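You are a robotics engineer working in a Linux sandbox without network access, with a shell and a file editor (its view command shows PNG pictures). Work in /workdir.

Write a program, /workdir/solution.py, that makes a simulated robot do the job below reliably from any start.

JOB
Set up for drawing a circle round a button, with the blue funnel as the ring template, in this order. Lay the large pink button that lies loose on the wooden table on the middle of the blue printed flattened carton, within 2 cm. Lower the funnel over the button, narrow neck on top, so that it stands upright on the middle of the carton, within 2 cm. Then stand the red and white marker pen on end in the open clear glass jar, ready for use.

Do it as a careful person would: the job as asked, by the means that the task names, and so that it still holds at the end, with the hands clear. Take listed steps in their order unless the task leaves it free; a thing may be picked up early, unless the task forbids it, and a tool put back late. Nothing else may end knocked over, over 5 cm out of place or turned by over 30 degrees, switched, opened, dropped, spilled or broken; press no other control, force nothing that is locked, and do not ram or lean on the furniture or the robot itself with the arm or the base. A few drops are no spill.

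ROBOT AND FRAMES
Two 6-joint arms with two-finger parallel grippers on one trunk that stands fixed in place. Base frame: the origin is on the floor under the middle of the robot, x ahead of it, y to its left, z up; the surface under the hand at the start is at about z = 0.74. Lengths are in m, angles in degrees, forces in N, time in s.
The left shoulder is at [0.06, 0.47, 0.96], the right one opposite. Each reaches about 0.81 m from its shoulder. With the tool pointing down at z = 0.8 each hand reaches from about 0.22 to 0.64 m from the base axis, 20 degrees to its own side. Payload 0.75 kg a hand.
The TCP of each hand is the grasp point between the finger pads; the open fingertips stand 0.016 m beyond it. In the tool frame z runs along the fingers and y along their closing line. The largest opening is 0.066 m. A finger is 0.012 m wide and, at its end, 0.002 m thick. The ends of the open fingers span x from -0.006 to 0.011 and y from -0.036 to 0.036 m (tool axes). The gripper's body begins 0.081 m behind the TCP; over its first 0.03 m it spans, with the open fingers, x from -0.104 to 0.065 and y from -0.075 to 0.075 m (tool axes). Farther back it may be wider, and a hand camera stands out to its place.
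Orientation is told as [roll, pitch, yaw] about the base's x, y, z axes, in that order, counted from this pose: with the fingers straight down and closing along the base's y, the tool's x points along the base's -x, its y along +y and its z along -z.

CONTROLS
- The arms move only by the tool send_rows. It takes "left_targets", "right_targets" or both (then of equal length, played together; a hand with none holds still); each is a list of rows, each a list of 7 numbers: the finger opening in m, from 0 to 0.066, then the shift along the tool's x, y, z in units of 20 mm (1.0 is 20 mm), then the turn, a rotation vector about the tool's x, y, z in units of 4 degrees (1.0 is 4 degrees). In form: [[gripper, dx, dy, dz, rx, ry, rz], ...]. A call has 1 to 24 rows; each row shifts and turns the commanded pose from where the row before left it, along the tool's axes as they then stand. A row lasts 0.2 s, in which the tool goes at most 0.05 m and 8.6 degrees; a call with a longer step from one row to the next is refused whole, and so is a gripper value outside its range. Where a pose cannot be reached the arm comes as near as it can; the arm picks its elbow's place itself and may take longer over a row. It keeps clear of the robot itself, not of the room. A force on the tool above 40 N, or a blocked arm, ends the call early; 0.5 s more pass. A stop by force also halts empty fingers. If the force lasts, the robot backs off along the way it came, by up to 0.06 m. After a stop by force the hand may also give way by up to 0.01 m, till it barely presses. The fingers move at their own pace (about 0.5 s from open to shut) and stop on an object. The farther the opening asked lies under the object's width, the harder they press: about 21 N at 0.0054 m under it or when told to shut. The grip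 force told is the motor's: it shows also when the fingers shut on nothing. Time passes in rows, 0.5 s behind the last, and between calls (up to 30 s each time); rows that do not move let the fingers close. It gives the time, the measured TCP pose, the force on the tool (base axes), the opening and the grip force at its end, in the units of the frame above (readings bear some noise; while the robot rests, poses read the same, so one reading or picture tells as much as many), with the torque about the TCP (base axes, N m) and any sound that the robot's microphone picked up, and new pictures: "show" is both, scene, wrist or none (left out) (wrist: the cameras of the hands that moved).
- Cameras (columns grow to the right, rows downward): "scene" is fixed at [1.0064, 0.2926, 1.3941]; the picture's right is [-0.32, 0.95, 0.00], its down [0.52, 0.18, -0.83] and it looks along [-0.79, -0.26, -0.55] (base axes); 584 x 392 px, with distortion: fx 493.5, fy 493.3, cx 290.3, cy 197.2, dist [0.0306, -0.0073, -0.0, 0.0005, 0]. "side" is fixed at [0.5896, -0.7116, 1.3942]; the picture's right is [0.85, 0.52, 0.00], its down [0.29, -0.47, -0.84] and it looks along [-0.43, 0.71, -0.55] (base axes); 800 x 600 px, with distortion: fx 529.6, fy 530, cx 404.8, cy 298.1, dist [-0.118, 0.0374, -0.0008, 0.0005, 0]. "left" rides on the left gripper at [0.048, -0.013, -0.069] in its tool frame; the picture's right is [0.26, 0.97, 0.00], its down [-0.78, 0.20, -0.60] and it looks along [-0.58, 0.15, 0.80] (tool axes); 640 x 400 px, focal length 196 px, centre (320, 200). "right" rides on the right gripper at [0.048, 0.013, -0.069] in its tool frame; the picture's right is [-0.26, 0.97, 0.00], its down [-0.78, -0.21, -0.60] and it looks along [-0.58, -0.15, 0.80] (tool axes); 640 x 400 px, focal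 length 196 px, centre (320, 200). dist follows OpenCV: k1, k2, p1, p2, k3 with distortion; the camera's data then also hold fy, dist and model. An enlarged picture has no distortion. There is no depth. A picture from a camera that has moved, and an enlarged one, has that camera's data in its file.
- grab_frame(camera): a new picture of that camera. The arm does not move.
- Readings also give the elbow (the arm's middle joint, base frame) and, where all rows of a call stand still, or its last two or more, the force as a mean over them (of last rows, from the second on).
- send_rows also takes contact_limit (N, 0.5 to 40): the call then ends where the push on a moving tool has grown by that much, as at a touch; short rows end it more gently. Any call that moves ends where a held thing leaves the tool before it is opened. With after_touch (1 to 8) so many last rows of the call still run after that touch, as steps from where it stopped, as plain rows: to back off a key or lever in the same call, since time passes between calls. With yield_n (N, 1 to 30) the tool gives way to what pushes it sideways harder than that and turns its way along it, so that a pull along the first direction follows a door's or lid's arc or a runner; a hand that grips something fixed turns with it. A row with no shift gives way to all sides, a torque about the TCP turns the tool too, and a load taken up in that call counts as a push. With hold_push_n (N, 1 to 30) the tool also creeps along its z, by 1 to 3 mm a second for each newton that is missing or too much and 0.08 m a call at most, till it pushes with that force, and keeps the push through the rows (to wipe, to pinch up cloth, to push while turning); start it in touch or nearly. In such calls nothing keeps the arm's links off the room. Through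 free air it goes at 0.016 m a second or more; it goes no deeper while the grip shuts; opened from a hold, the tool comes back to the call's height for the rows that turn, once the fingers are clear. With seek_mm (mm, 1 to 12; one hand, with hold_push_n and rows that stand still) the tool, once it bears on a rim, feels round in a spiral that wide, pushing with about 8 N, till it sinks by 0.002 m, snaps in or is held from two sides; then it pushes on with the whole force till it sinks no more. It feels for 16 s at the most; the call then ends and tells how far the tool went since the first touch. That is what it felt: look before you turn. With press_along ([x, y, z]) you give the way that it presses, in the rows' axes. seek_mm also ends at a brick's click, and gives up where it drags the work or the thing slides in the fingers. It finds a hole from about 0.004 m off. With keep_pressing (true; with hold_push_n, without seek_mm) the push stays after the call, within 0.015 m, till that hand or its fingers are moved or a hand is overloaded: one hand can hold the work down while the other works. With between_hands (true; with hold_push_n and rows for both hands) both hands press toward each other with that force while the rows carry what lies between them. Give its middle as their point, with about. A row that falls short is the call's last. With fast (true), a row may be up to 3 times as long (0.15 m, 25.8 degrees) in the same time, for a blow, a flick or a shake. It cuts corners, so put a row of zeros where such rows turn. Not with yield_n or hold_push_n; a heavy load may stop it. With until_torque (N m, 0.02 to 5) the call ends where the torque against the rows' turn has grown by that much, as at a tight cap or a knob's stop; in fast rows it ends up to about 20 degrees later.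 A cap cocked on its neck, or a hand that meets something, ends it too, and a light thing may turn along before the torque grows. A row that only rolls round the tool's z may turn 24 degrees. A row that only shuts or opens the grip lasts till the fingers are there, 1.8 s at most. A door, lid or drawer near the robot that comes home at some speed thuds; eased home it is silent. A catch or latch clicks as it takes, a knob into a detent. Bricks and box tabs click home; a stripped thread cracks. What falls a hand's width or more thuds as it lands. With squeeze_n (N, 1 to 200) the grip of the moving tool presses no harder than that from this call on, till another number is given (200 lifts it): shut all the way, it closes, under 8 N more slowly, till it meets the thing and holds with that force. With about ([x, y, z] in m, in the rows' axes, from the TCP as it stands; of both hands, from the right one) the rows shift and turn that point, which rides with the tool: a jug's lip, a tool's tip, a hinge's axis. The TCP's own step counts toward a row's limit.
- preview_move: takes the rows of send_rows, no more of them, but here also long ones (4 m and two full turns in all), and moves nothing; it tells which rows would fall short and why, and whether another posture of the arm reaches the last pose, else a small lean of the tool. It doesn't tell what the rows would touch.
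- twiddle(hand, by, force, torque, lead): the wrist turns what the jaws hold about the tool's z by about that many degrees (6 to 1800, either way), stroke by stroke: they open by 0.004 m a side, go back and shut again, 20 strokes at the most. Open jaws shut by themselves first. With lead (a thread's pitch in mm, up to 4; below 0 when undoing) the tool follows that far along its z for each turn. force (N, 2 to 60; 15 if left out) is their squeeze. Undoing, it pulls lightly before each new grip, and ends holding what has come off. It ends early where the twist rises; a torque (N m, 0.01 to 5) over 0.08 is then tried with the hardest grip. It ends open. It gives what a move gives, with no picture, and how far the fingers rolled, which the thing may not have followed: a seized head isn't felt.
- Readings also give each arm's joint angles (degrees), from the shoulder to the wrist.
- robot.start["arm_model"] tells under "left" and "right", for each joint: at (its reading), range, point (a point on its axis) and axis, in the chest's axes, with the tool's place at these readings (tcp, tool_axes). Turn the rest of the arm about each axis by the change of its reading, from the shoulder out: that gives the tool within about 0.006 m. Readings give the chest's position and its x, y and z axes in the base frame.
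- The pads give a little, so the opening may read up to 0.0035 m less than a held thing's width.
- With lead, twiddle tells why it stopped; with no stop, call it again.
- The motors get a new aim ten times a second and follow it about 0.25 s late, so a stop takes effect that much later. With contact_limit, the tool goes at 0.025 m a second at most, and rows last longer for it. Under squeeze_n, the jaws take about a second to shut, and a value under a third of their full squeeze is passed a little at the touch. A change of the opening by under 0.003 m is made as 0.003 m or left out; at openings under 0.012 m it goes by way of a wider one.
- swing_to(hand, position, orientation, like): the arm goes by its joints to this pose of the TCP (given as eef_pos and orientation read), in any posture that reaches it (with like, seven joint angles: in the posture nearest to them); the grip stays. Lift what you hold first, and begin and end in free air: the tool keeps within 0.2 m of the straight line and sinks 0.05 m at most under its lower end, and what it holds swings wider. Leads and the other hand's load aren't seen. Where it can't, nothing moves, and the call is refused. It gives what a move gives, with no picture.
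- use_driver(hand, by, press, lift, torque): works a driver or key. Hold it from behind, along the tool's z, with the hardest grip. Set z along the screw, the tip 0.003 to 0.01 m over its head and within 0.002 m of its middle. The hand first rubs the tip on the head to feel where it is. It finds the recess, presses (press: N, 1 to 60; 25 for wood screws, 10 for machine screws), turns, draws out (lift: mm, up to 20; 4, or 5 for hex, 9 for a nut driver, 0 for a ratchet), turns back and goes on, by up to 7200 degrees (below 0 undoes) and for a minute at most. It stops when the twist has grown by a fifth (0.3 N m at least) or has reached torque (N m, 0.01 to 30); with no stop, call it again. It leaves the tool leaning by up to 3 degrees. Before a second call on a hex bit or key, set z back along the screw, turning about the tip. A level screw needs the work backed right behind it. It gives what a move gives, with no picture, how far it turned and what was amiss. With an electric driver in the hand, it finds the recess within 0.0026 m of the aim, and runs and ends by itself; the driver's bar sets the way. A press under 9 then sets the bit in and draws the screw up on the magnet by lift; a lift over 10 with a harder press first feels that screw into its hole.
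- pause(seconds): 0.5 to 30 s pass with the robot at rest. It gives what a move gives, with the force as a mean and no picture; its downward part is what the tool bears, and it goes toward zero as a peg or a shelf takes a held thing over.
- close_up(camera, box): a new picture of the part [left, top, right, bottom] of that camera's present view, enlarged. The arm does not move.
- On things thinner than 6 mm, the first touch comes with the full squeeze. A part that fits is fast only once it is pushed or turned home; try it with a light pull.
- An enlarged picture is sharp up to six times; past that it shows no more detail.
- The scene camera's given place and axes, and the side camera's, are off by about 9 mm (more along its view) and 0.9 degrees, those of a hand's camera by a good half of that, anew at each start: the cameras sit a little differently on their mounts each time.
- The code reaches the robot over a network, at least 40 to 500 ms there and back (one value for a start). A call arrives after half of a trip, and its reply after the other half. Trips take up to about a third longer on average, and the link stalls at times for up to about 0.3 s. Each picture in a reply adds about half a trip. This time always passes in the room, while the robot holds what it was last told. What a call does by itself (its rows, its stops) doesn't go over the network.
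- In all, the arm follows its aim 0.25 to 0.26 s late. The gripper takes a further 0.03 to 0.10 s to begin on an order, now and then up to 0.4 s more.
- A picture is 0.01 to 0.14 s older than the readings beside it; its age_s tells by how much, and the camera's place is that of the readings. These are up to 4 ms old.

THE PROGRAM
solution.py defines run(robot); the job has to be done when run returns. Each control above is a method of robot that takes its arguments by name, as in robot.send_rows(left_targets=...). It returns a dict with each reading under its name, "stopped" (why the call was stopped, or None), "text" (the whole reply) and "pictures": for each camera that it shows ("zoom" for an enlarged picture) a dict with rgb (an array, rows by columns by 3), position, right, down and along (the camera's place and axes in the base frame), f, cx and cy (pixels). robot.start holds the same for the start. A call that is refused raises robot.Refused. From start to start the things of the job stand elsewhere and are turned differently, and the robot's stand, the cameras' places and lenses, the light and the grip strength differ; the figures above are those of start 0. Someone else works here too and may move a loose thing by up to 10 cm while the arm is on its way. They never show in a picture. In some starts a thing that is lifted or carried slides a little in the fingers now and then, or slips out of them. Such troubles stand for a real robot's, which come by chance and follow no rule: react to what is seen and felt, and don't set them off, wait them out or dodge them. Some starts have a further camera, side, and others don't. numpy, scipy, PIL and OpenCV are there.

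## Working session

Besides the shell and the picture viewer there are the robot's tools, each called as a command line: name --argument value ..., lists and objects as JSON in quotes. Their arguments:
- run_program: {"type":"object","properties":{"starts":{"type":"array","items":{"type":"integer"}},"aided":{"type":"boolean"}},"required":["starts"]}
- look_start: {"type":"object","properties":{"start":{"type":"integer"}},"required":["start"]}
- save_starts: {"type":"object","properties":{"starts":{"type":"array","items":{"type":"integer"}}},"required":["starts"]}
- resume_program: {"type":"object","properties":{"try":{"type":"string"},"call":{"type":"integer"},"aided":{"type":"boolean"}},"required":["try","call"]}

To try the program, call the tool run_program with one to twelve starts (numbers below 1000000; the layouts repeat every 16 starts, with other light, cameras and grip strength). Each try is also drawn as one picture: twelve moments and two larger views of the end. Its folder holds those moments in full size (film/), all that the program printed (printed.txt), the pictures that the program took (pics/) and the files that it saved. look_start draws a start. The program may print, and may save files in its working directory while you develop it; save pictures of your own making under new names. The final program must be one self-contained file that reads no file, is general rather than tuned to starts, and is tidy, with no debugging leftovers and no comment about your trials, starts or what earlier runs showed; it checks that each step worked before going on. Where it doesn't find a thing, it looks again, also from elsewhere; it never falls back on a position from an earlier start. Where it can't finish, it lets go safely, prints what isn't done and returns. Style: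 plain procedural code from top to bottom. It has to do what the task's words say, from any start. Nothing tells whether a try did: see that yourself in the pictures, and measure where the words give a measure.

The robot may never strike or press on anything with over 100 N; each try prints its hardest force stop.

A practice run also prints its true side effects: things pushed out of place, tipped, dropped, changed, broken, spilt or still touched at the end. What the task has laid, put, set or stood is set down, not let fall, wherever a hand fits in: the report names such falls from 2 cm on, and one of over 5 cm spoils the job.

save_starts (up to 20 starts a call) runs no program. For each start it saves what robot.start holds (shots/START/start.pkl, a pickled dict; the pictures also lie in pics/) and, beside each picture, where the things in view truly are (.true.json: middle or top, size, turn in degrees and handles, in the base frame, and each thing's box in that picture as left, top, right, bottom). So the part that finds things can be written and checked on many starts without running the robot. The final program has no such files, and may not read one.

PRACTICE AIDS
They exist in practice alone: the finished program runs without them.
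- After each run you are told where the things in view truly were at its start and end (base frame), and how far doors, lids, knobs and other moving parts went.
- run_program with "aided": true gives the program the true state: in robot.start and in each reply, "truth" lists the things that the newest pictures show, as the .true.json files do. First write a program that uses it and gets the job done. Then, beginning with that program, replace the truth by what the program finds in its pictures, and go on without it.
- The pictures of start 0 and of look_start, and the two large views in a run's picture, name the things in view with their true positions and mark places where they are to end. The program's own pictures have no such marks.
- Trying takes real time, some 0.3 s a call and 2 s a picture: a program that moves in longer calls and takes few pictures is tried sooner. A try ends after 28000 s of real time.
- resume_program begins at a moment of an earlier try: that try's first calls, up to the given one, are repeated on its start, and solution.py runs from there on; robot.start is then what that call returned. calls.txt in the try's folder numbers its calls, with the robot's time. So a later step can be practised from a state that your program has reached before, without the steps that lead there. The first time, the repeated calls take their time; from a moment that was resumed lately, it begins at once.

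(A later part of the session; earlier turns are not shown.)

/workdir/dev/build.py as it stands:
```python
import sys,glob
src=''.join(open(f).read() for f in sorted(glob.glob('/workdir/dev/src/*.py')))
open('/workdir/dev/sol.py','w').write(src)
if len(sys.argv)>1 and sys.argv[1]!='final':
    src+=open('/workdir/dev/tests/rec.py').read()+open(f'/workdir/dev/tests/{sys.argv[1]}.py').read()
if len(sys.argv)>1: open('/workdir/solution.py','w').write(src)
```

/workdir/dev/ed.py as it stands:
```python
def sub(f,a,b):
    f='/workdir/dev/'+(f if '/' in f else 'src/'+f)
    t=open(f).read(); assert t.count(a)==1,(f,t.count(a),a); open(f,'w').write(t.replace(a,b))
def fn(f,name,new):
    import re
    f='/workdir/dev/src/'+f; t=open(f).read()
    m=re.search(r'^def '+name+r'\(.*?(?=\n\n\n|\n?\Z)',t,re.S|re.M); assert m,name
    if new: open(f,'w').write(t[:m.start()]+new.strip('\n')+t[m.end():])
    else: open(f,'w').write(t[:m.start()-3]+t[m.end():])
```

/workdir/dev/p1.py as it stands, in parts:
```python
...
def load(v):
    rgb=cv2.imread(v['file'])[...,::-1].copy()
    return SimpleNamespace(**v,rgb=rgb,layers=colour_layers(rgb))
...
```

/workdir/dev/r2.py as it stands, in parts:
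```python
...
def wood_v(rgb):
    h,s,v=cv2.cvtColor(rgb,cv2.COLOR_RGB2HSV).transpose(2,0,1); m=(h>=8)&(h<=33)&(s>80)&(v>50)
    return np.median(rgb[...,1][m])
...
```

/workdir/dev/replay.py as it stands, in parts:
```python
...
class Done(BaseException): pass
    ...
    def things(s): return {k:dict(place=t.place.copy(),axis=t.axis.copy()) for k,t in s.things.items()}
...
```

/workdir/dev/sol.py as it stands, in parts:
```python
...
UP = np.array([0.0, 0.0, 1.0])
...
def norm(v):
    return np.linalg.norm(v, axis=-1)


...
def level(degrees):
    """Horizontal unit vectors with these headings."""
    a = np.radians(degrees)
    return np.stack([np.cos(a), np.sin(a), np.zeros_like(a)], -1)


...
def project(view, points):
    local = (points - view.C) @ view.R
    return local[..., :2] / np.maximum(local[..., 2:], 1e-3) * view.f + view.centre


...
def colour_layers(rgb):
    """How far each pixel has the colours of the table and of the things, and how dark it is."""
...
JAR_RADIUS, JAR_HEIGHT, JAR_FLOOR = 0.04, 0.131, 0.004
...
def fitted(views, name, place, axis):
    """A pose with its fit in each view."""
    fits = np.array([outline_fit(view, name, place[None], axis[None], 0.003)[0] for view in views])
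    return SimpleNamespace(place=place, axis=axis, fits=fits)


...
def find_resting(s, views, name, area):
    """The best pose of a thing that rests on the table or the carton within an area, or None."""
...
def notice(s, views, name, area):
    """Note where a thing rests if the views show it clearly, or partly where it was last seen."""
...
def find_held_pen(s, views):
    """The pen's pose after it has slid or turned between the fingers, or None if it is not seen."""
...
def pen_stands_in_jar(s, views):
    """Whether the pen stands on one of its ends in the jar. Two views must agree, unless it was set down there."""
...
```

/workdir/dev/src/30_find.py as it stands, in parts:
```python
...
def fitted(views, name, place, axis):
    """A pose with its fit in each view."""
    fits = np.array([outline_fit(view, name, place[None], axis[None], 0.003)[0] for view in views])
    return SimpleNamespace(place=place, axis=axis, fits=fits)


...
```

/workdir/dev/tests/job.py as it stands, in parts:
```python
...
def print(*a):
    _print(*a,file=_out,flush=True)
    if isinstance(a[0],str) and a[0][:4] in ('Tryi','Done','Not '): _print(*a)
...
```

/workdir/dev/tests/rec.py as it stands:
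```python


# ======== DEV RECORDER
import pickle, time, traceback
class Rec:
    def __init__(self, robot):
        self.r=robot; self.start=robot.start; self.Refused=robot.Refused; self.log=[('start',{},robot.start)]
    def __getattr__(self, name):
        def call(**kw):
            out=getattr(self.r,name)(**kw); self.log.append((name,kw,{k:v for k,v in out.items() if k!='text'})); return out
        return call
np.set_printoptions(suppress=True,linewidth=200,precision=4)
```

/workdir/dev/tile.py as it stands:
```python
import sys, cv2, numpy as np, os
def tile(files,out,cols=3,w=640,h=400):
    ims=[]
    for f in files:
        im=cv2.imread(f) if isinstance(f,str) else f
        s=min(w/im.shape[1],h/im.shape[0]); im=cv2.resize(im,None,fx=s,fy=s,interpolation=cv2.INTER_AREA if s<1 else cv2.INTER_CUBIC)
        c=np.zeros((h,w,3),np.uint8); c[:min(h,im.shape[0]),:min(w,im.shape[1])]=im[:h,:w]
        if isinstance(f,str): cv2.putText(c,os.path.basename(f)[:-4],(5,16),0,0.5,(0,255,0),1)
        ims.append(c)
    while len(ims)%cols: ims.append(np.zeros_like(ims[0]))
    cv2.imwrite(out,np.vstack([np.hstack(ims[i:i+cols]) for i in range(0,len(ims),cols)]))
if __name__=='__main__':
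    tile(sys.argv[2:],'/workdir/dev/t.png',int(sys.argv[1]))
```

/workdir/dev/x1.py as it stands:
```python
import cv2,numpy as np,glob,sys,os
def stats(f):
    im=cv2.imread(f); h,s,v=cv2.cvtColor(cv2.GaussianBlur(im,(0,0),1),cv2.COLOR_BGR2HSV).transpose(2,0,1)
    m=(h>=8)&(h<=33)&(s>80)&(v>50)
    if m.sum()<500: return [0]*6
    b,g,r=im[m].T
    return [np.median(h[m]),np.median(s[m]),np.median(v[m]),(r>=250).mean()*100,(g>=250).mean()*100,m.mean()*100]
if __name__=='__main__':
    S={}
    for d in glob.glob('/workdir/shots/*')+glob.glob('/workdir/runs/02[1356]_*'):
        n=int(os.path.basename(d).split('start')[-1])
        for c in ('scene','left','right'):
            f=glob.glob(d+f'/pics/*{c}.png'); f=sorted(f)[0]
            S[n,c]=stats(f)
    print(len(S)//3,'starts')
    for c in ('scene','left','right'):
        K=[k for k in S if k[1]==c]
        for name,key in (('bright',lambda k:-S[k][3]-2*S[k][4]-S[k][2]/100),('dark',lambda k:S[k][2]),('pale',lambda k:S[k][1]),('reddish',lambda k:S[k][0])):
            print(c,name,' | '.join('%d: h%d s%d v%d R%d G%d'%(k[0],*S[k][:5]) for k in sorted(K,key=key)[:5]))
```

```bash
cd /workdir; cat > dev/p4.py <<'E'
"""all later looks with altered exposure: p4.py mode step"""
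from p1 import *
from r2 import wood_v
import sol,os
def one(f,mode):
    D=pickle.load(open(f,'rb')); name=f.split('start')[-1][:-4]; out=[]; gain={}
    pics=os.path.dirname(D[0]['views'][0]['file'])
    for part in mode.split('+'):
        if part!='none':
            cam,g=part.split(':'); gain[cam]=float(g)/wood_v(cv2.imread(f'{pics}/000_{cam}.png')[...,::-1].copy())
    def ld(v):
        rgb=np.clip(cv2.imread(v['file'])[...,::-1]*gain.get(v['camera'],1.),0,255).astype(np.uint8)
        return SimpleNamespace(**v,rgb=rgb,layers=colour_layers(rgb))
    for d in D:
        if len(d['views'])>3 or (name=='2019' and d['call']>300): continue
        views=[ld(v) for v in d['views']]
        if d['kind']!='held': s=SimpleNamespace(things={k:SimpleNamespace(**t) for k,t in d['things'].items()},set_down=set())
        if d['kind']=='jar': out.append(('injar',name,d['call'],d['r'],sol.pen_stands_in_jar(s,views),0,None))
        elif d['kind']=='notice':
            r=notice(s,views,d['name'],d['area']); o=d['out']; t=s.things.get(d['name'])
            out.append((d['name'],name,d['call'],d['r'],r,1000*norm(o['place']-t.place) if o and r else 0,t.fits if r else None))
        else:
            s=SimpleNamespace(grip=SimpleNamespace(**d['grip'])); pn=sol.pose_now; sol.pose_now=lambda s,h:d['pose']
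            r=sol.find_held_pen(s,views); sol.pose_now=pn; o=d['out']
            out.append(('held',name,d['call'],bool(o),bool(r),1000*norm(o['place']-r.place) if o and r else 0,r and r.fits))
    return out
if __name__=='__main__':
    from multiprocessing import Pool
    for mode in sys.argv[1].split(','):
        with Pool(2) as P: R=sum(P.starmap(one,[(f,mode) for f in sorted(glob.glob('/workdir/dev/ds/*.pkl'))[::int(sys.argv[2])]],1),[])
        print('==',mode)
        for k in ('carton','button','funnel','pen','jar','held','injar'):
            A=[r for r in R if r[0]==k]; e=np.array([r[5] for r in A])
            print('%-7s n %d lost %d gained %d shift p50 %.1f p95 %.1f max %.1f'%(k,len(A),sum(r[3] and not r[4] for r in A),sum(r[4] and not r[3] for r in A),*np.percentile(e,[50,95,100])),
              [(r[1],r[2],round(r[5])) for r in A if r[5]>3][:6],flush=True)
E
cd dev; export OMP_NUM_THREADS=1; nohup python3 p4.py none,scene:280,right:280,left:280 3 > p4.txt 2>&1 & sleep 570; cat p4.txt | cut -c1-200
```

```text
== none
carton  n 129 lost 0 gained 0 shift p50 0.0 p95 0.0 max 0.0 []
button  n 72 lost 0 gained 0 shift p50 0.0 p95 2.3 max 10.9 [('43', 106, 5), ('46', 152, 11), ('2019', 105, 3)]
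funnel  n 118 lost 0 gained 0 shift p50 0.0 p95 0.0 max 0.0 []
pen     n 88 lost 0 gained 0 shift p50 0.2 p95 0.5 max 0.9 []
jar     n 127 lost 1 gained 0 shift p50 0.2 p95 0.8 max 4.8 [('1041', 88, 5), ('1041', 238, 3)]
held    n 22 lost 0 gained 0 shift p50 0.0 p95 0.5 max 3.2 [('1011', 260, 3)]
injar   n 14 lost 0 gained 1 shift p50 0.0 p95 0.0 max 0.0 []
== scene:280
carton  n 129 lost 0 gained 0 shift p50 0.0 p95 0.6 max 0.9 []
button  n 72 lost 1 gained 0 shift p50 0.1 p95 2.9 max 10.9 [('43', 106, 5), ('46', 152, 11), ('53', 60, 4), ('2019', 105, 4)]
funnel  n 118 lost 0 gained 0 shift p50 0.6 p95 3.3 max 6.5 [('37', 70, 5), ('37', 85, 4), ('43', 55, 5), ('43', 102, 7), ('56', 54, 3), ('60', 54, 4)]
pen     n 88 lost 0 gained 0 shift p50 0.2 p95 0.8 max 2.0 []
jar     n 127 lost 1 gained 0 shift p50 0.2 p95 1.2 max 3.4 [('1041', 238, 3)]
held    n 22 lost 0 gained 0 shift p50 0.0 p95 1.4 max 3.2 [('1011', 260, 3)]
injar   n 14 lost 0 gained 1 shift p50 0.0 p95 0.0 max 0.0 []
== right:280
carton  n 129 lost 0 gained 0 shift p50 0.0 p95 0.6 max 0.9 []
button  n 72 lost 0 gained 0 shift p50 0.2 p95 2.4 max 10.9 [('43', 106, 6), ('46', 152, 11), ('2019', 105, 3)]
funnel  n 118 lost 0 gained 0 shift p50 0.4 p95 1.4 max 5.3 [('43', 55, 5)]
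pen     n 88 lost 0 gained 0 shift p50 0.2 p95 0.5 max 0.9 []
jar     n 127 lost 1 gained 0 shift p50 0.2 p95 1.3 max 2.8 []
held    n 22 lost 0 gained 0 shift p50 0.0 p95 0.7 max 0.8 []
injar   n 14 lost 0 gained 1 shift p50 0.0 p95 0.0 max 0.0 []
== left:280
carton  n 129 lost 0 gained 0 shift p50 0.4 p95 0.6 max 1.6 []
button  n 72 lost 0 gained 0 shift p50 0.0 p95 2.3 max 10.9 [('43', 106, 5), ('46', 152, 11), ('2019', 105, 3)]
funnel  n 118 lost 1 gained 0 shift p50 0.2 p95 0.9 max 2.9 []
pen     n 88 lost 0 gained 0 shift p50 0.3 p95 1.0 max 1.9 []
jar     n 127 lost 1 gained 0 shift p50 0.3 p95 1.9 max 4.7 [('43', 88, 5), ('1041', 145, 3), ('1041', 238, 3)]
held    n 22 lost 0 gained 0 shift p50 0.0 p95 0.6 max 3.2 [('1011', 260, 3)]
injar   n 14 lost 0 gained 1 shift p50 0.0 p95 0.0 max 0.0 []
```

```bash
cd /workdir; pgrep -af 'p4.py|replay.py' | head -3; diff <(python3 dev/build.py; cat dev/sol.py) dev/final_026.py; cat > dev/p5.py <<'E'
"""jar looks: old fits against new"""
from p1 import *
def one(f):
    D=pickle.load(open(f,'rb')); name=f.split('start')[-1][:-4]; out=[]
    for d in D:
        if d['kind']!='notice' or d['name']!='jar' or len(d['views'])>3 or (name=='2019' and d['call']>300): continue
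        views=[load(v) for v in d['views']]; s=SimpleNamespace(things={k:SimpleNamespace(**t) for k,t in d['things'].items()})
        b=fitted(views,'jar',s.things['jar'].place,UP); r=notice(s,views,'jar',d['area']); o=d['out']
        out.append((name,d['call'],d['r'],r,o['fits'] if o else None,s.things['jar'].fits if r else b.fits,1000*norm(o['place']-s.things['jar'].place) if o and r else 0))
    return out
if __name__=='__main__':
    from multiprocessing import Pool
    with Pool(2) as P: R=sum(P.map(one,sorted(glob.glob('/workdir/dev/ds/*.pkl')),1),[])
    for r in R:
        if r[2]!=r[3] or r[6]>3 or not r[3]: print(*r[:6],'%.1f'%r[6])
    B=[r for r in R if r[2] and r[3]]
    print(len(R),'old',np.percentile([r[4].max() for r in B],[1,5,25,50]),'new',np.percentile([r[5].max() for r in B],[1,5,25,50]))
E
cd dev; export OMP_NUM_THREADS=1; time timeout 560 python3 p5.py | cut -c1-140 | head -40
```

```text
211,212c211
<         # Overexposed wood turns yellow and keeps its grain only in the blue channel.
<         "wood": (hue >= 8) & (hue <= np.where(value > 240, 33, 27)) & (saturation > 50) & (value > 65),
---
>         "wood": (hue >= 8) & (hue <= 27) & (saturation > 50) & (value > 65),
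221c220
<     layers["shade"] = -np.log(smooth[..., 1:].astype(np.float32) + 15).mean(-1)
---
>     layers["shade"] = -np.log(smooth[..., :2].sum(-1, dtype=np.float32) + 20)
38 187 True True [0.14 0.52 0.  ] [ 0.75 -0.28  0.  ] 20.2
1011 170 False False None [0.06 0.16 0.  ] 0.0
1011 174 True False [0.09 0.27 0.  ] [0.09 0.17 0.  ] 0.0
1014 169 False False None [0.08 0.09 0.02] 0.0
1014 173 False False None [0.07 0.08 0.02] 0.0
1039 262 True True [ 0.49  0.49 -0.07] [ 0.38  0.5  -0.12] 3.8
1041 88 True True [0.43 0.   0.72] [0.45 0.   0.77] 4.8
1041 238 True True [0.65 0.15 0.7 ] [0.64 0.12 0.8 ] 3.4
54 205 True True [ 0.24  0.41 -0.14] [0.07 0.52 0.07] 16.8
372 old [0.31 0.49 0.66 0.71] new [0.31 0.49 0.65 0.7 ]
real	0m29.495s
user	0m54.799s
sys	0m1.458s
```

```bash
cd /workdir/dev; cat > p6.py <<'E'
from p1 import *
from tile import tile
import sol
ims=[]
for run,call in (('014_start38',187),('020_start54',205),('019_start1011',174)):
    D=pickle.load(open(f'ds/{run}.pkl','rb'))
    d=[d for d in D if d['kind']=='notice' and d['name']=='jar' and d['call']==call][0]
    print(run,[ (e['kind'],e.get('name'),e['call']) for e in D if abs(e['call']-call)<22 and e.get('name') in (None,'jar')])
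    views=[load(v) for v in d['views']]; s=SimpleNamespace(things={k:SimpleNamespace(**t) for k,t in d['things'].items()})
    b=fitted(views,'jar',s.things['jar'].place,UP); f=find_resting(s,views,'jar',d['area'])
    print(' before',b.place*1000,b.fits,'found',f.place*1000,f.fits,'old out',d['out']['place']*1000)
    for v in views:
        im=v.rgb[...,::-1].copy()
        for P,col in ((b.place,(0,255,0)),(f.place,(255,0,255))):
            for z in (0,JAR_HEIGHT):
                for p in project(v,P+UP*z+level(np.arange(0,360,15))*.04): cv2.circle(im,tuple(np.clip(p,-99,999).astype(int).tolist()),1,col,-1)
        ims.append(im)
tile(ims,'t.png',3,520,330)
E
python3 p6.py | cut -c1-230
```

```text
014_start38 [('notice', 'jar', 178), ('held', None, 182), ('notice', 'jar', 187), ('held', None, 191), ('notice', 'jar', 196), ('held', None, 200)]
 before [474.06 327.66 740.  ] [ 0.75 -0.28  0.  ] found [469.06 306.88 740.  ] [0.09 0.51 0.  ] old out [469.53 307.97 740.  ]
020_start54 [('notice', 'jar', 188), ('held', None, 192), ('notice', 'jar', 205), ('notice', 'jar', 215)]
 before [477.97 324.22 740.  ] [ 0.23  0.41 -0.15] found [469.53 309.69 740.  ] [0.07 0.52 0.07] old out [477.97 324.22 740.  ]
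019_start1011 [('notice', 'jar', 170), ('notice', 'jar', 174), ('notice', 'jar', 180), ('notice', 'jar', 193)]
 before [472.5  325.16 740.  ] [0.09 0.17 0.  ] found [556.09 184.84 740.  ] [0.11 0.09 0.17] old out [471.56 327.19 740.  ]
```

View /workdir/dev/t.png

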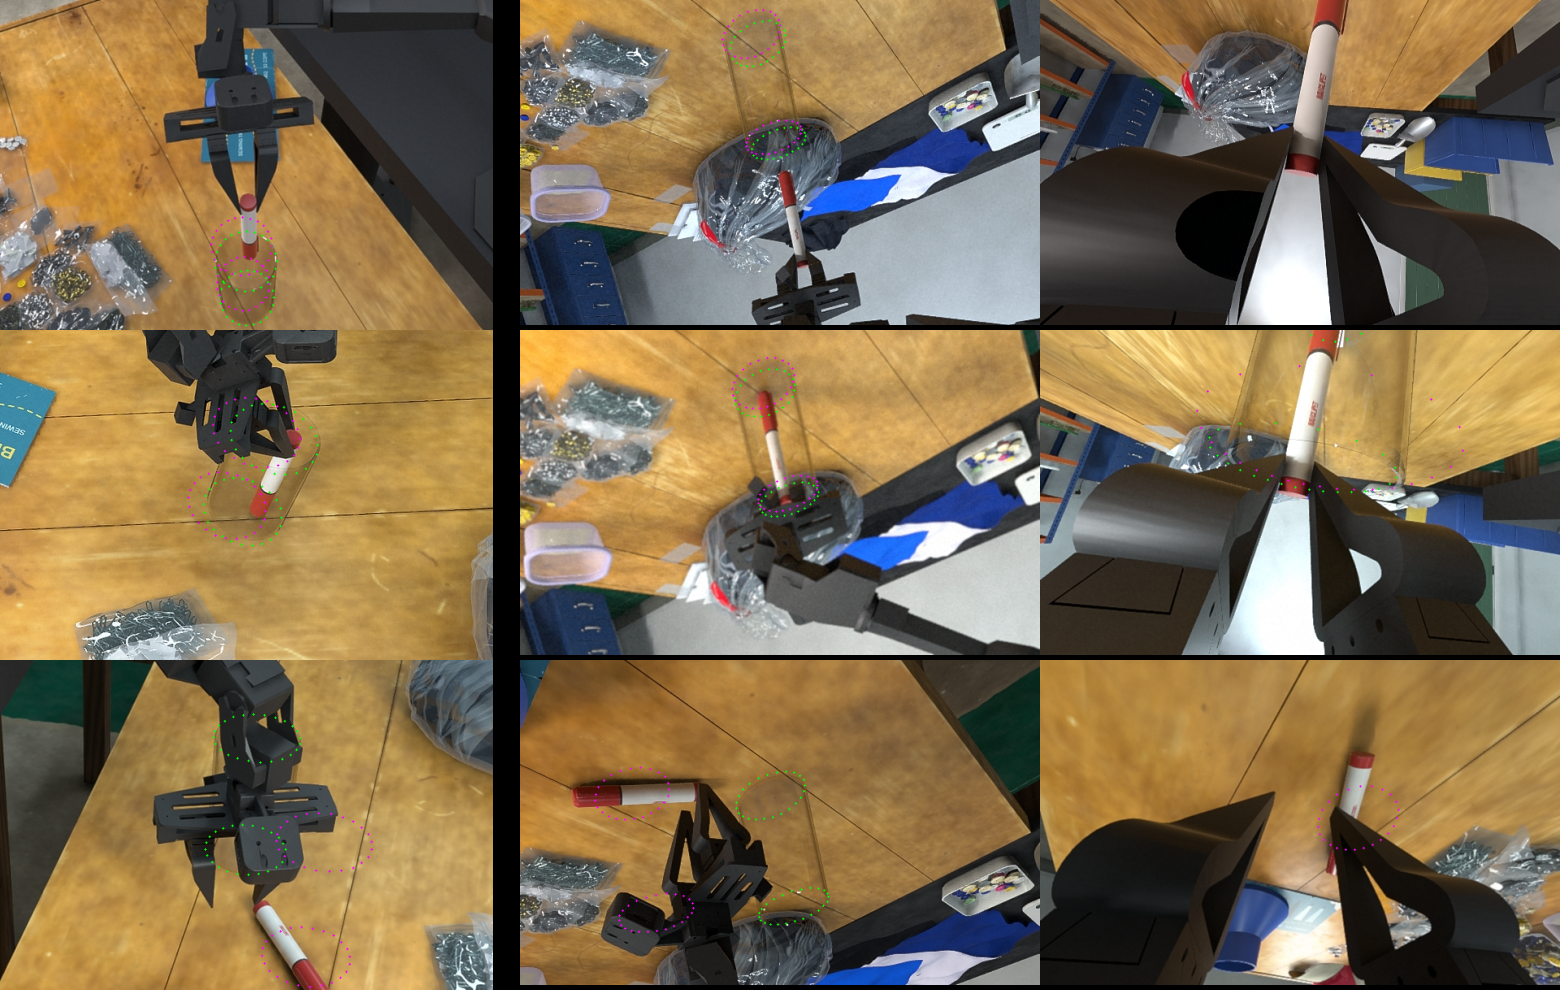

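```bash
cd /workdir; python3 - <<'E'
import sys; sys.path.insert(0,'dev')
from ed import *
sub('30_find.py','''    return SimpleNamespace(place=place, axis=axis, fits=fits)''','''    return SimpleNamespace(place=place, axis=axis, fits=np.maximum(fits, 0))''')
E
python3 dev/build.py; cat > dev/p7.py <<'E'
"""looks whose result lies far from the earlier pose: is that a true move?"""
from p1 import *
NAMES={'button':'large button','carton':'blue flattened carton','funnel':'wide funnel','pen':'marker pen','jar':'glass storage jar'}
def one(f,kinds):
    D=pickle.load(open(f,'rb')); name=f.split('start')[-1][:-4]; out=[]
    for d in D:
        if d['kind']!='notice' or d['name'] not in kinds or d['name'] not in d['things'] or len(d['views'])>3 or (name=='2019' and d['call']>300): continue
        k=d['name']; views=[load(v) for v in d['views']]; s=SimpleNamespace(things={k:SimpleNamespace(**t) for k,t in d['things'].items()})
        b=fitted(views,k,s.things[k].place,s.things[k].axis); r=notice(s,views,k,d['area']); o=d['out']
        out.append((name,d['call'],k,d['r'],r,1000*norm(o['place']-b.place) if o else -1,1000*norm(s.things[k].place-b.place) if r else -1,b.fits,s.things[k].fits if r else None))
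    return out
if __name__=='__main__':
    from multiprocessing import Pool
    with Pool(2) as P: R=sum(P.starmap(one,[(f,sys.argv[1].split(',')) for f in sorted(glob.glob('/workdir/dev/ds/*.pkl'))],1),[])
    for r in R:
        if r[3]!=r[4] or max(r[5:7])>6: print(*r[:5],'old %.0f new %.0f'%r[5:7],*r[7:])
    print(len(R))
E
cd dev; export OMP_NUM_THREADS=1; time timeout 570 python3 p7.py jar,funnel,carton | cut -c1-140 | head -50
```

```text
38 187 jar True True old 20 new 0 [0.75 0.   0.  ] [0.75 0.   0.  ]
38 218 jar True True old 23 new 23 [0.18 0.   0.  ] [0.77 0.46 0.75]
41 121 funnel True True old 78 new 78 [0. 0. 0.] [0.8  0.75 0.66]
43 73 funnel True True old 92 new 92 [0.02 0.   0.  ] [0.21 0.   0.53]
46 165 funnel True True old 98 new 98 [0.02 0.04 0.  ] [0.98 0.87 0.55]
46 200 funnel True True old 11 new 11 [0.26 0.19 0.18] [0.7  0.66 0.41]
1011 104 carton True True old 7 new 7 [0.37 0.24 0.16] [0.72 0.5  0.23]
1011 174 jar True False old 2 new -1 [0.09 0.17 0.  ] None
1025 147 funnel True True old 9 new 9 [0.36 0.15 0.29] [0.63 0.81 0.48]
1039 113 funnel True True old 58 new 58 [0.03 0.06 0.  ] [0.87 0.66 0.68]
1041 255 jar True True old 61 new 62 [0.   0.   0.01] [0.42 0.43 0.2 ]
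1048 122 funnel True True old 86 new 86 [0.02 0.   0.  ] [0.97 0.78 0.64]
50 120 funnel True True old 96 new 96 [0.06 0.   0.  ] [0.94 0.83 0.1 ]
54 215 jar True True old 8 new 7 [0.6 0.  0. ] [0.73 0.05 0.69]
55 119 funnel True True old 76 new 76 [0.   0.06 0.  ] [0.67 0.33 0.84]
56 113 funnel True True old 79 new 79 [0.02 0.08 0.  ] [0.86 0.76 0.48]
1085
real	1m35.042s
user	3m3.103s
sys	0m1.661s
```

```bash
cd /workdir; python3 dev/build.py final; awk 'length>120' solution.py | wc -l; cp solution.py dev/final_027.py
```

```text
0
```

run_program --starts '[2038,2032,2041,2045,2048,2049]'

```text
start 2038: the program ran to its end; ended at 386 s after 234 calls; force stops 0; side effects: none; picture: runs/027_start2038/film.png
truly, at the start (base frame, m): large button middle [0.585, -0.118, 0.742], turned 86.0 degrees; blue flattened carton middle [0.309, -0.008, 0.742], turned -118.0 degrees; wide funnel middle [0.341, -0.304, 0.777], turned -167.0 degrees; marker pen middle [0.336, 0.231, 0.749], turned 164.0 degrees; glass storage jar middle [0.472, 0.328, 0.806], turned -37.0 degrees; bag of safety pins middle [0.606, 0.205, 0.747], turned 90.0 degrees; bag of white labels middle [0.629, 0.212, 0.751], turned 90.0 degrees
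truly, at the end (base frame, m): large button middle [0.308, -0.009, 0.745], turned 115.0 degrees; blue flattened carton middle [0.309, -0.008, 0.742], turned -118.0 degrees; wide funnel middle [0.309, -0.009, 0.781], turned -137.0 degrees; marker pen middle [0.478, 0.334, 0.812], turned 69.0 degrees; glass storage jar middle [0.472, 0.328, 0.806], turned -37.0 degrees
Done.

start 2032: the program ran to its end; ended at 356 s after 219 calls; force stops 0; side effects: none; picture: runs/027_start2032/film.png
truly, at the start (base frame, m): large button middle [0.535, -0.19, 0.742], turned -97.0 degrees; blue flattened carton middle [0.429, -0.008, 0.742], turned -172.0 degrees; wide funnel middle [0.268, -0.325, 0.777], turned 14.0 degrees; marker pen middle [0.27, 0.18, 0.749], turned -74.0 degrees; glass storage jar middle [0.367, 0.356, 0.806], turned 85.0 degrees
truly, at the end (base frame, m): large button middle [0.428, -0.006, 0.745], turned -78.0 degrees; blue flattened carton middle [0.429, -0.008, 0.742], turned -172.0 degrees; wide funnel middle [0.429, -0.007, 0.781], turned 34.0 degrees; marker pen middle [0.371, 0.368, 0.811], turned 68.0 degrees; glass storage jar middle [0.367, 0.356, 0.806], turned 85.0 degrees
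Done.

start 2041: the program ran to its end; ended at 347 s after 217 calls; force stops 0; side effects: none; picture: runs/027_start2041/film.png
truly, at the start (base frame, m): large button middle [0.579, -0.198, 0.742], turned -4.0 degrees; blue flattened carton middle [0.394, -0.043, 0.742], turned -169.0 degrees; wide funnel middle [0.422, -0.323, 0.777], turned 69.0 degrees; marker pen middle [0.365, 0.208, 0.749], turned 0.0 degrees; glass storage jar middle [0.396, 0.283, 0.806], turned -162.0 degrees
truly, at the end (base frame, m): large button middle [0.396, -0.043, 0.745], turned 17.0 degrees; blue flattened carton middle [0.394, -0.043, 0.742], turned -169.0 degrees; wide funnel middle [0.393, -0.042, 0.781], turned 91.0 degrees; marker pen middle [0.402, 0.298, 0.812], turned 82.0 degrees; glass storage jar middle [0.396, 0.283, 0.806], turned -162.0 degrees
Done.

start 2045: the program ran to its end; ended at 509 s after 258 calls; force stops 0; side effects: none; picture: runs/027_start2045/film.png
truly, at the start (base frame, m): large button middle [0.576, -0.105, 0.742], turned 116.0 degrees; blue flattened carton middle [0.361, 0.077, 0.742], turned 33.0 degrees; wide funnel middle [0.422, -0.149, 0.777], turned -50.0 degrees; marker pen middle [0.348, 0.28, 0.749], turned 163.0 degrees; glass storage jar middle [0.525, 0.303, 0.806], turned 89.0 degrees; bag of safety pins middle [0.656, 0.206, 0.747], turned 90.0 degrees
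truly, at the end (base frame, m): large button middle [0.361, 0.075, 0.745], turned 142.0 degrees; blue flattened carton middle [0.361, 0.077, 0.742], turned 33.0 degrees; wide funnel middle [0.362, 0.077, 0.781], turned -36.0 degrees; marker pen middle [0.526, 0.312, 0.812], turned 58.0 degrees; glass storage jar middle [0.525, 0.303, 0.806], turned 89.0 degrees
Done.

start 2048: the program ran to its end; ended at 422 s after 212 calls; force stops 0; side effects: none; picture: runs/027_start2048/film.png
truly, at the start (base frame, m): large button middle [0.535, -0.19, 0.742], turned -97.0 degrees; blue flattened carton middle [0.429, -0.008, 0.742], turned -172.0 degrees; wide funnel middle [0.268, -0.325, 0.777], turned 14.0 degrees; marker pen middle [0.27, 0.18, 0.749], turned -74.0 degrees; glass storage jar middle [0.367, 0.356, 0.806], turned 85.0 degrees; bag of safety pins middle [0.606, 0.205, 0.747], turned 90.0 degrees; bag of white labels middle [0.629, 0.212, 0.751], turned 90.0 degrees
truly, at the end (base frame, m): large button middle [0.427, -0.008, 0.745], turned -77.0 degrees; blue flattened carton middle [0.429, -0.008, 0.742], turned -172.0 degrees; wide funnel middle [0.43, -0.007, 0.781], turned 29.0 degrees; marker pen middle [0.372, 0.369, 0.812], turned 76.0 degrees; glass storage jar middle [0.367, 0.356, 0.806], turned 85.0 degrees
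Done.

start 2049: the program ran to its end; ended at 628 s after 333 calls; force stops 0; side effects: none; picture: runs/027_start2049/film.png
truly, at the start (base frame, m): large button middle [0.59, -0.127, 0.742], turned 8.0 degrees; blue flattened carton middle [0.321, 0.015, 0.742], turned 35.0 degrees; wide funnel middle [0.264, -0.257, 0.777], turned -43.0 degrees; marker pen middle [0.259, 0.238, 0.749], turned 117.0 degrees; glass storage jar middle [0.365, 0.242, 0.806], turned -21.0 degrees; bag of safety pins middle [0.556, 0.205, 0.747], turned 90.0 degrees; bag of white labels middle [0.579, 0.212, 0.751], turned 90.0 degrees; bag of black cord ends middle [0.615, 0.121, 0.747], turned 90.0 degrees
truly, at the end (base frame, m): large button middle [0.323, 0.016, 0.745], turned 37.0 degrees; blue flattened carton middle [0.321, 0.015, 0.742], turned 35.0 degrees; wide funnel middle [0.322, 0.016, 0.781], turned -23.0 degrees; marker pen middle [0.365, 0.232, 0.812], turned -31.0 degrees; glass storage jar middle [0.365, 0.242, 0.806], turned -21.0 degrees
Trying again: stopped in row 6 (left hand): the held thing left the tool; the commanded pose is now the measured one
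Done.
```

```bash
cd /workdir; cmp solution.py dev/final_027.py && echo same; df -h /workdir | tail -1
```

```text
same
/dev/vda        252G  9.4G   72G  12% /
```

save_starts --starts '[3000,3001,3002,3003,3004,3005,3006,3007,3008,3009,3010,3011,3012,3013,3014,3015,3016,3017,3018,3019]'

```text
shots/3000: start.pkl, pics/000_scene.true.json, pics/000_right.true.json, pics/000_left.true.json, pics/000_side.true.json
shots/3001: start.pkl, pics/000_scene.true.json, pics/000_right.true.json, pics/000_left.true.json, pics/000_side.true.json
shots/3002: start.pkl, pics/000_scene.true.json, pics/000_right.true.json, pics/000_left.true.json, pics/000_side.true.json
shots/3003: start.pkl, pics/000_scene.true.json, pics/000_right.true.json, pics/000_left.true.json, pics/000_side.true.json
shots/3004: start.pkl, pics/000_scene.true.json, pics/000_right.true.json, pics/000_left.true.json, pics/000_side.true.json
shots/3005: start.pkl, pics/000_scene.true.json, pics/000_right.true.json, pics/000_left.true.json, pics/000_side.true.json
shots/3006: start.pkl, pics/000_scene.true.json, pics/000_right.true.json, pics/000_left.true.json, pics/000_side.true.json
shots/3007: start.pkl, pics/000_scene.true.json, pics/000_right.true.json, pics/000_left.true.json, pics/000_side.true.json
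shots/3008: start.pkl, pics/000_scene.true.json, pics/000_right.true.json, pics/000_left.true.json, pics/000_side.true.json
shots/3009: start.pkl, pics/000_scene.true.json, pics/000_right.true.json, pics/000_left.true.json, pics/000_side.true.json
shots/3010: start.pkl, pics/000_scene.true.json, pics/000_right.true.json, pics/000_left.true.json, pics/000_side.true.json
shots/3011: start.pkl, pics/000_scene.true.json, pics/000_right.true.json, pics/000_left.true.json, pics/000_side.true.json
shots/3012: start.pkl, pics/000_scene.true.json, pics/000_right.true.json, pics/000_left.true.json, pics/000_side.true.json
shots/3013: start.pkl, pics/000_scene.true.json, pics/000_right.true.json, pics/000_left.true.json, pics/000_side.true.json
shots/3014: start.pkl, pics/000_scene.true.json, pics/000_right.true.json, pics/000_left.true.json, pics/000_side.true.json
shots/3015: start.pkl, pics/000_scene.true.json, pics/000_right.true.json, pics/000_left.true.json, pics/000_side.true.json
shots/3016: start.pkl, pics/000_scene.true.json, pics/000_right.true.json, pics/000_left.true.json, pics/000_side.true.json
shots/3017: start.pkl, pics/000_scene.true.json, pics/000_right.true.json, pics/000_left.true.json, pics/000_side.true.json
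shots/3018: start.pkl, pics/000_scene.true.json, pics/000_right.true.json, pics/000_left.true.json, pics/000_side.true.json
shots/3019: start.pkl, pics/000_scene.true.json, pics/000_right.true.json, pics/000_left.true.json, pics/000_side.true.json
```

save_starts --starts '[3020,3021,3022,3023,3024,3025,3026,3027,3028,3029,3030,3031,3032,3033,3034,3035,3036,3037,3038,3039]'

```text
shots/3020: start.pkl, pics/000_scene.true.json, pics/000_right.true.json, pics/000_left.true.json, pics/000_side.true.json
shots/3021: start.pkl, pics/000_scene.true.json, pics/000_right.true.json, pics/000_left.true.json, pics/000_side.true.json
shots/3022: start.pkl, pics/000_scene.true.json, pics/000_right.true.json, pics/000_left.true.json, pics/000_side.true.json
shots/3023: start.pkl, pics/000_scene.true.json, pics/000_right.true.json, pics/000_left.true.json, pics/000_side.true.json
shots/3024: start.pkl, pics/000_scene.true.json, pics/000_right.true.json, pics/000_left.true.json, pics/000_side.true.json
shots/3025: start.pkl, pics/000_scene.true.json, pics/000_right.true.json, pics/000_left.true.json, pics/000_side.true.json
shots/3026: start.pkl, pics/000_scene.true.json, pics/000_right.true.json, pics/000_left.true.json, pics/000_side.true.json
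shots/3027: start.pkl, pics/000_scene.true.json, pics/000_right.true.json, pics/000_left.true.json, pics/000_side.true.json
shots/3028: start.pkl, pics/000_scene.true.json, pics/000_right.true.json, pics/000_left.true.json, pics/000_side.true.json
shots/3029: start.pkl, pics/000_scene.true.json, pics/000_right.true.json, pics/000_left.true.json, pics/000_side.true.json
shots/3030: start.pkl, pics/000_scene.true.json, pics/000_right.true.json, pics/000_left.true.json, pics/000_side.true.json
shots/3031: start.pkl, pics/000_scene.true.json, pics/000_right.true.json, pics/000_left.true.json, pics/000_side.true.json
shots/3032: start.pkl, pics/000_scene.true.json, pics/000_right.true.json, pics/000_left.true.json, pics/000_side.true.json
shots/3033: start.pkl, pics/000_scene.true.json, pics/000_right.true.json, pics/000_left.true.json, pics/000_side.true.json
shots/3034: start.pkl, pics/000_scene.true.json, pics/000_right.true.json, pics/000_left.true.json, pics/000_side.true.json
shots/3035: start.pkl, pics/000_scene.true.json, pics/000_right.true.json, pics/000_left.true.json, pics/000_side.true.json
shots/3036: start.pkl, pics/000_scene.true.json, pics/000_right.true.json, pics/000_left.true.json, pics/000_side.true.json
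shots/3037: start.pkl, pics/000_scene.true.json, pics/000_right.true.json, pics/000_left.true.json, pics/000_side.true.json
shots/3038: start.pkl, pics/000_scene.true.json, pics/000_right.true.json, pics/000_left.true.json, pics/000_side.true.json
shots/3039: start.pkl, pics/000_scene.true.json, pics/000_right.true.json, pics/000_left.true.json, pics/000_side.true.json
```

```bash
cd /workdir; cat > dev/x2.py <<'E'
"""colours of the things and sharpness / grain in the saved start pictures"""
import cv2,numpy as np,glob,os,json
from x1 import stats
NAMES={'large button':'button','blue flattened carton':'carton','wide funnel':'funnel'}
rows={}
def add(k,n,v): rows.setdefault(k,[]).append((float(v),n))
for d in glob.glob('/workdir/shots/*'):
    n=int(os.path.basename(d))
    for c in ('scene','left','right'):
        f=f'{d}/pics/000_{c}.png'; im=cv2.imread(f); st=stats(f)
        hsv=cv2.cvtColor(cv2.GaussianBlur(im,(0,0),.6),cv2.COLOR_BGR2HSV)
        tag='%d%s'%(n,c[0])
        if st[5]>1:
            add('wood h',tag,st[0]); add('wood s',tag,st[1]); add('wood v',tag,st[2]); add('G clipped',tag,st[4])
        g=im.astype(np.float32).mean(-1); hp=g-cv2.GaussianBlur(g,(0,0),1.2); flat=cv2.GaussianBlur(np.abs(cv2.Laplacian(cv2.GaussianBlur(g,(0,0),2),-1)),(0,0),3)<.08
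        add('noise',tag,hp[flat&(g>30)&(g<200)].std())
        e=lambda s:np.percentile(np.hypot(*np.gradient(cv2.GaussianBlur(g,(0,0),s))),99.8)
        add('sharp '+('scene' if c=='scene' else 'hand'),tag,e(.5)/e(2.5))
        T=json.load(open(f[:-4]+'.true.json')); T=T if isinstance(T,list) else next(v for v in T.values() if isinstance(v,list))
        for t in T:
            k=NAMES.get(t.get('name'))
            if not k or 'box' not in t: continue
            l,tp,r,b=[int(round(x)) for x in t['box']]; P=hsv[max(tp,0):b+1,max(l,0):r+1].reshape(-1,3).astype(int)
            P=P[(P[:,1]>50)&(P[:,2]>60)&(((P[:,0]>135)|(P[:,0]<4)) if k=='button' else (P[:,0]>70)&(P[:,0]<135))]
            if len(P)<(25 if k=='button' else 500): continue
            h=np.where(P[:,0]<10,P[:,0]+180,P[:,0]); add(k+' h',tag,np.median(h)); add(k+' s',tag,np.median(P[:,1]))
for k,v in rows.items():
    v=sorted(x for x in v if np.isfinite(x[0])); print(k.ljust(12),len(v),' '.join('%s:%.3g'%(n,x) for x,n in v[:5]),'.. %.3g ..'%v[len(v)//2][0],' '.join('%s:%.3g'%(n,x) for x,n in v[-5:]))
E
cd dev; export OMP_NUM_THREADS=1; python3 x2.py 2>&1 | cut -c1-200 | head -20
```

```text
numpy/_core/_methods.py:222: RuntimeWarning: Degrees of freedom <= 0 for slice
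  ret = _var(a, axis=axis, dtype=dtype, out=out, ddof=ddof,
numpy/_core/_methods.py:180: RuntimeWarning: invalid value encountered in divide
  arrmean = um.true_divide(arrmean, div, out=arrmean,
numpy/_core/_methods.py:214: RuntimeWarning: invalid value encountered in divide
  ret = ret.dtype.type(ret / rcount)
wood h       480 1027l:12 1078r:15 107l:15 1004r:16 1004s:16 .. 18 .. 1l:20 3002l:20 3007s:20 3023s:20 3027r:20
wood s       480 3020r:123 1039r:126 1052l:129 101l:130 1069s:130 .. 151 .. 11s:168 1042s:169 3011s:169 1000s:170 1028s:170
wood v       480 1042l:135 110r:140 3039s:140 117l:141 3032l:141 .. 185 .. 1045l:247 3017s:249 1048r:252 1052s:252 1039r:253
G clipped    480 0l:0 0r:0 0s:0 1000l:0 1000r:0 .. 0 .. 1073s:1.27 1025s:1.42 1052s:2.08 1045l:2.24 3017s:2.65
noise        472 2l:0.389 1026l:0.466 1001l:0.47 1034r:0.472 1035l:0.472 .. 0.961 .. 3024s:2.25 3005l:2.28 3r:2.34 1014s:2.58 1007l:3.07
sharp scene  160 1012s:2.44 1073s:2.48 7s:2.5 1034s:2.5 1009s:2.51 .. 3.05 .. 2s:3.83 1013s:3.9 3026s:3.99 12s:4.08 100s:4.11
button h     311 1015s:163 1025s:163 109r:165 3007s:166 1005s:166 .. 171 .. 1018l:175 1041r:175 1066l:175 11l:175 3016r:176
button s     311 1018l:58 3020s:61 1073s:71 1025s:72 1066l:72 .. 140 .. 1000s:161 1063s:162 1078r:162 112s:162 3006s:162
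carton h     422 1027l:95 1040l:95 1073s:95 3017s:95 1029l:96 .. 99 .. 3034l:101 3035l:101 3037l:101 7s:101 3028s:102
carton s     422 3022l:100 1027l:102 3017l:106 3011l:108 1031l:113 .. 153 .. 3007s:173 3037s:173 18s:174 3031s:174 1015s:183
funnel h     434 1023r:109 1026s:110 1034r:110 1039r:110 1045s:110 .. 112 .. 3011s:113 3017r:113 3022l:113 4r:113 1078r:114
funnel s     434 1066r:135 3017s:137 1031s:139 107l:140 3013s:140 .. 163 .. 17r:179 109l:180 3037l:180 1038r:181 109r:181
sharp hand   320 8r:2.08 118l:2.1 1042l:2.11 1026l:2.11 1026r:2.12 .. 2.88 .. 1070r:3.91 3030r:3.96 111r:3.97 1062r:3.97 3025r:4.02
```

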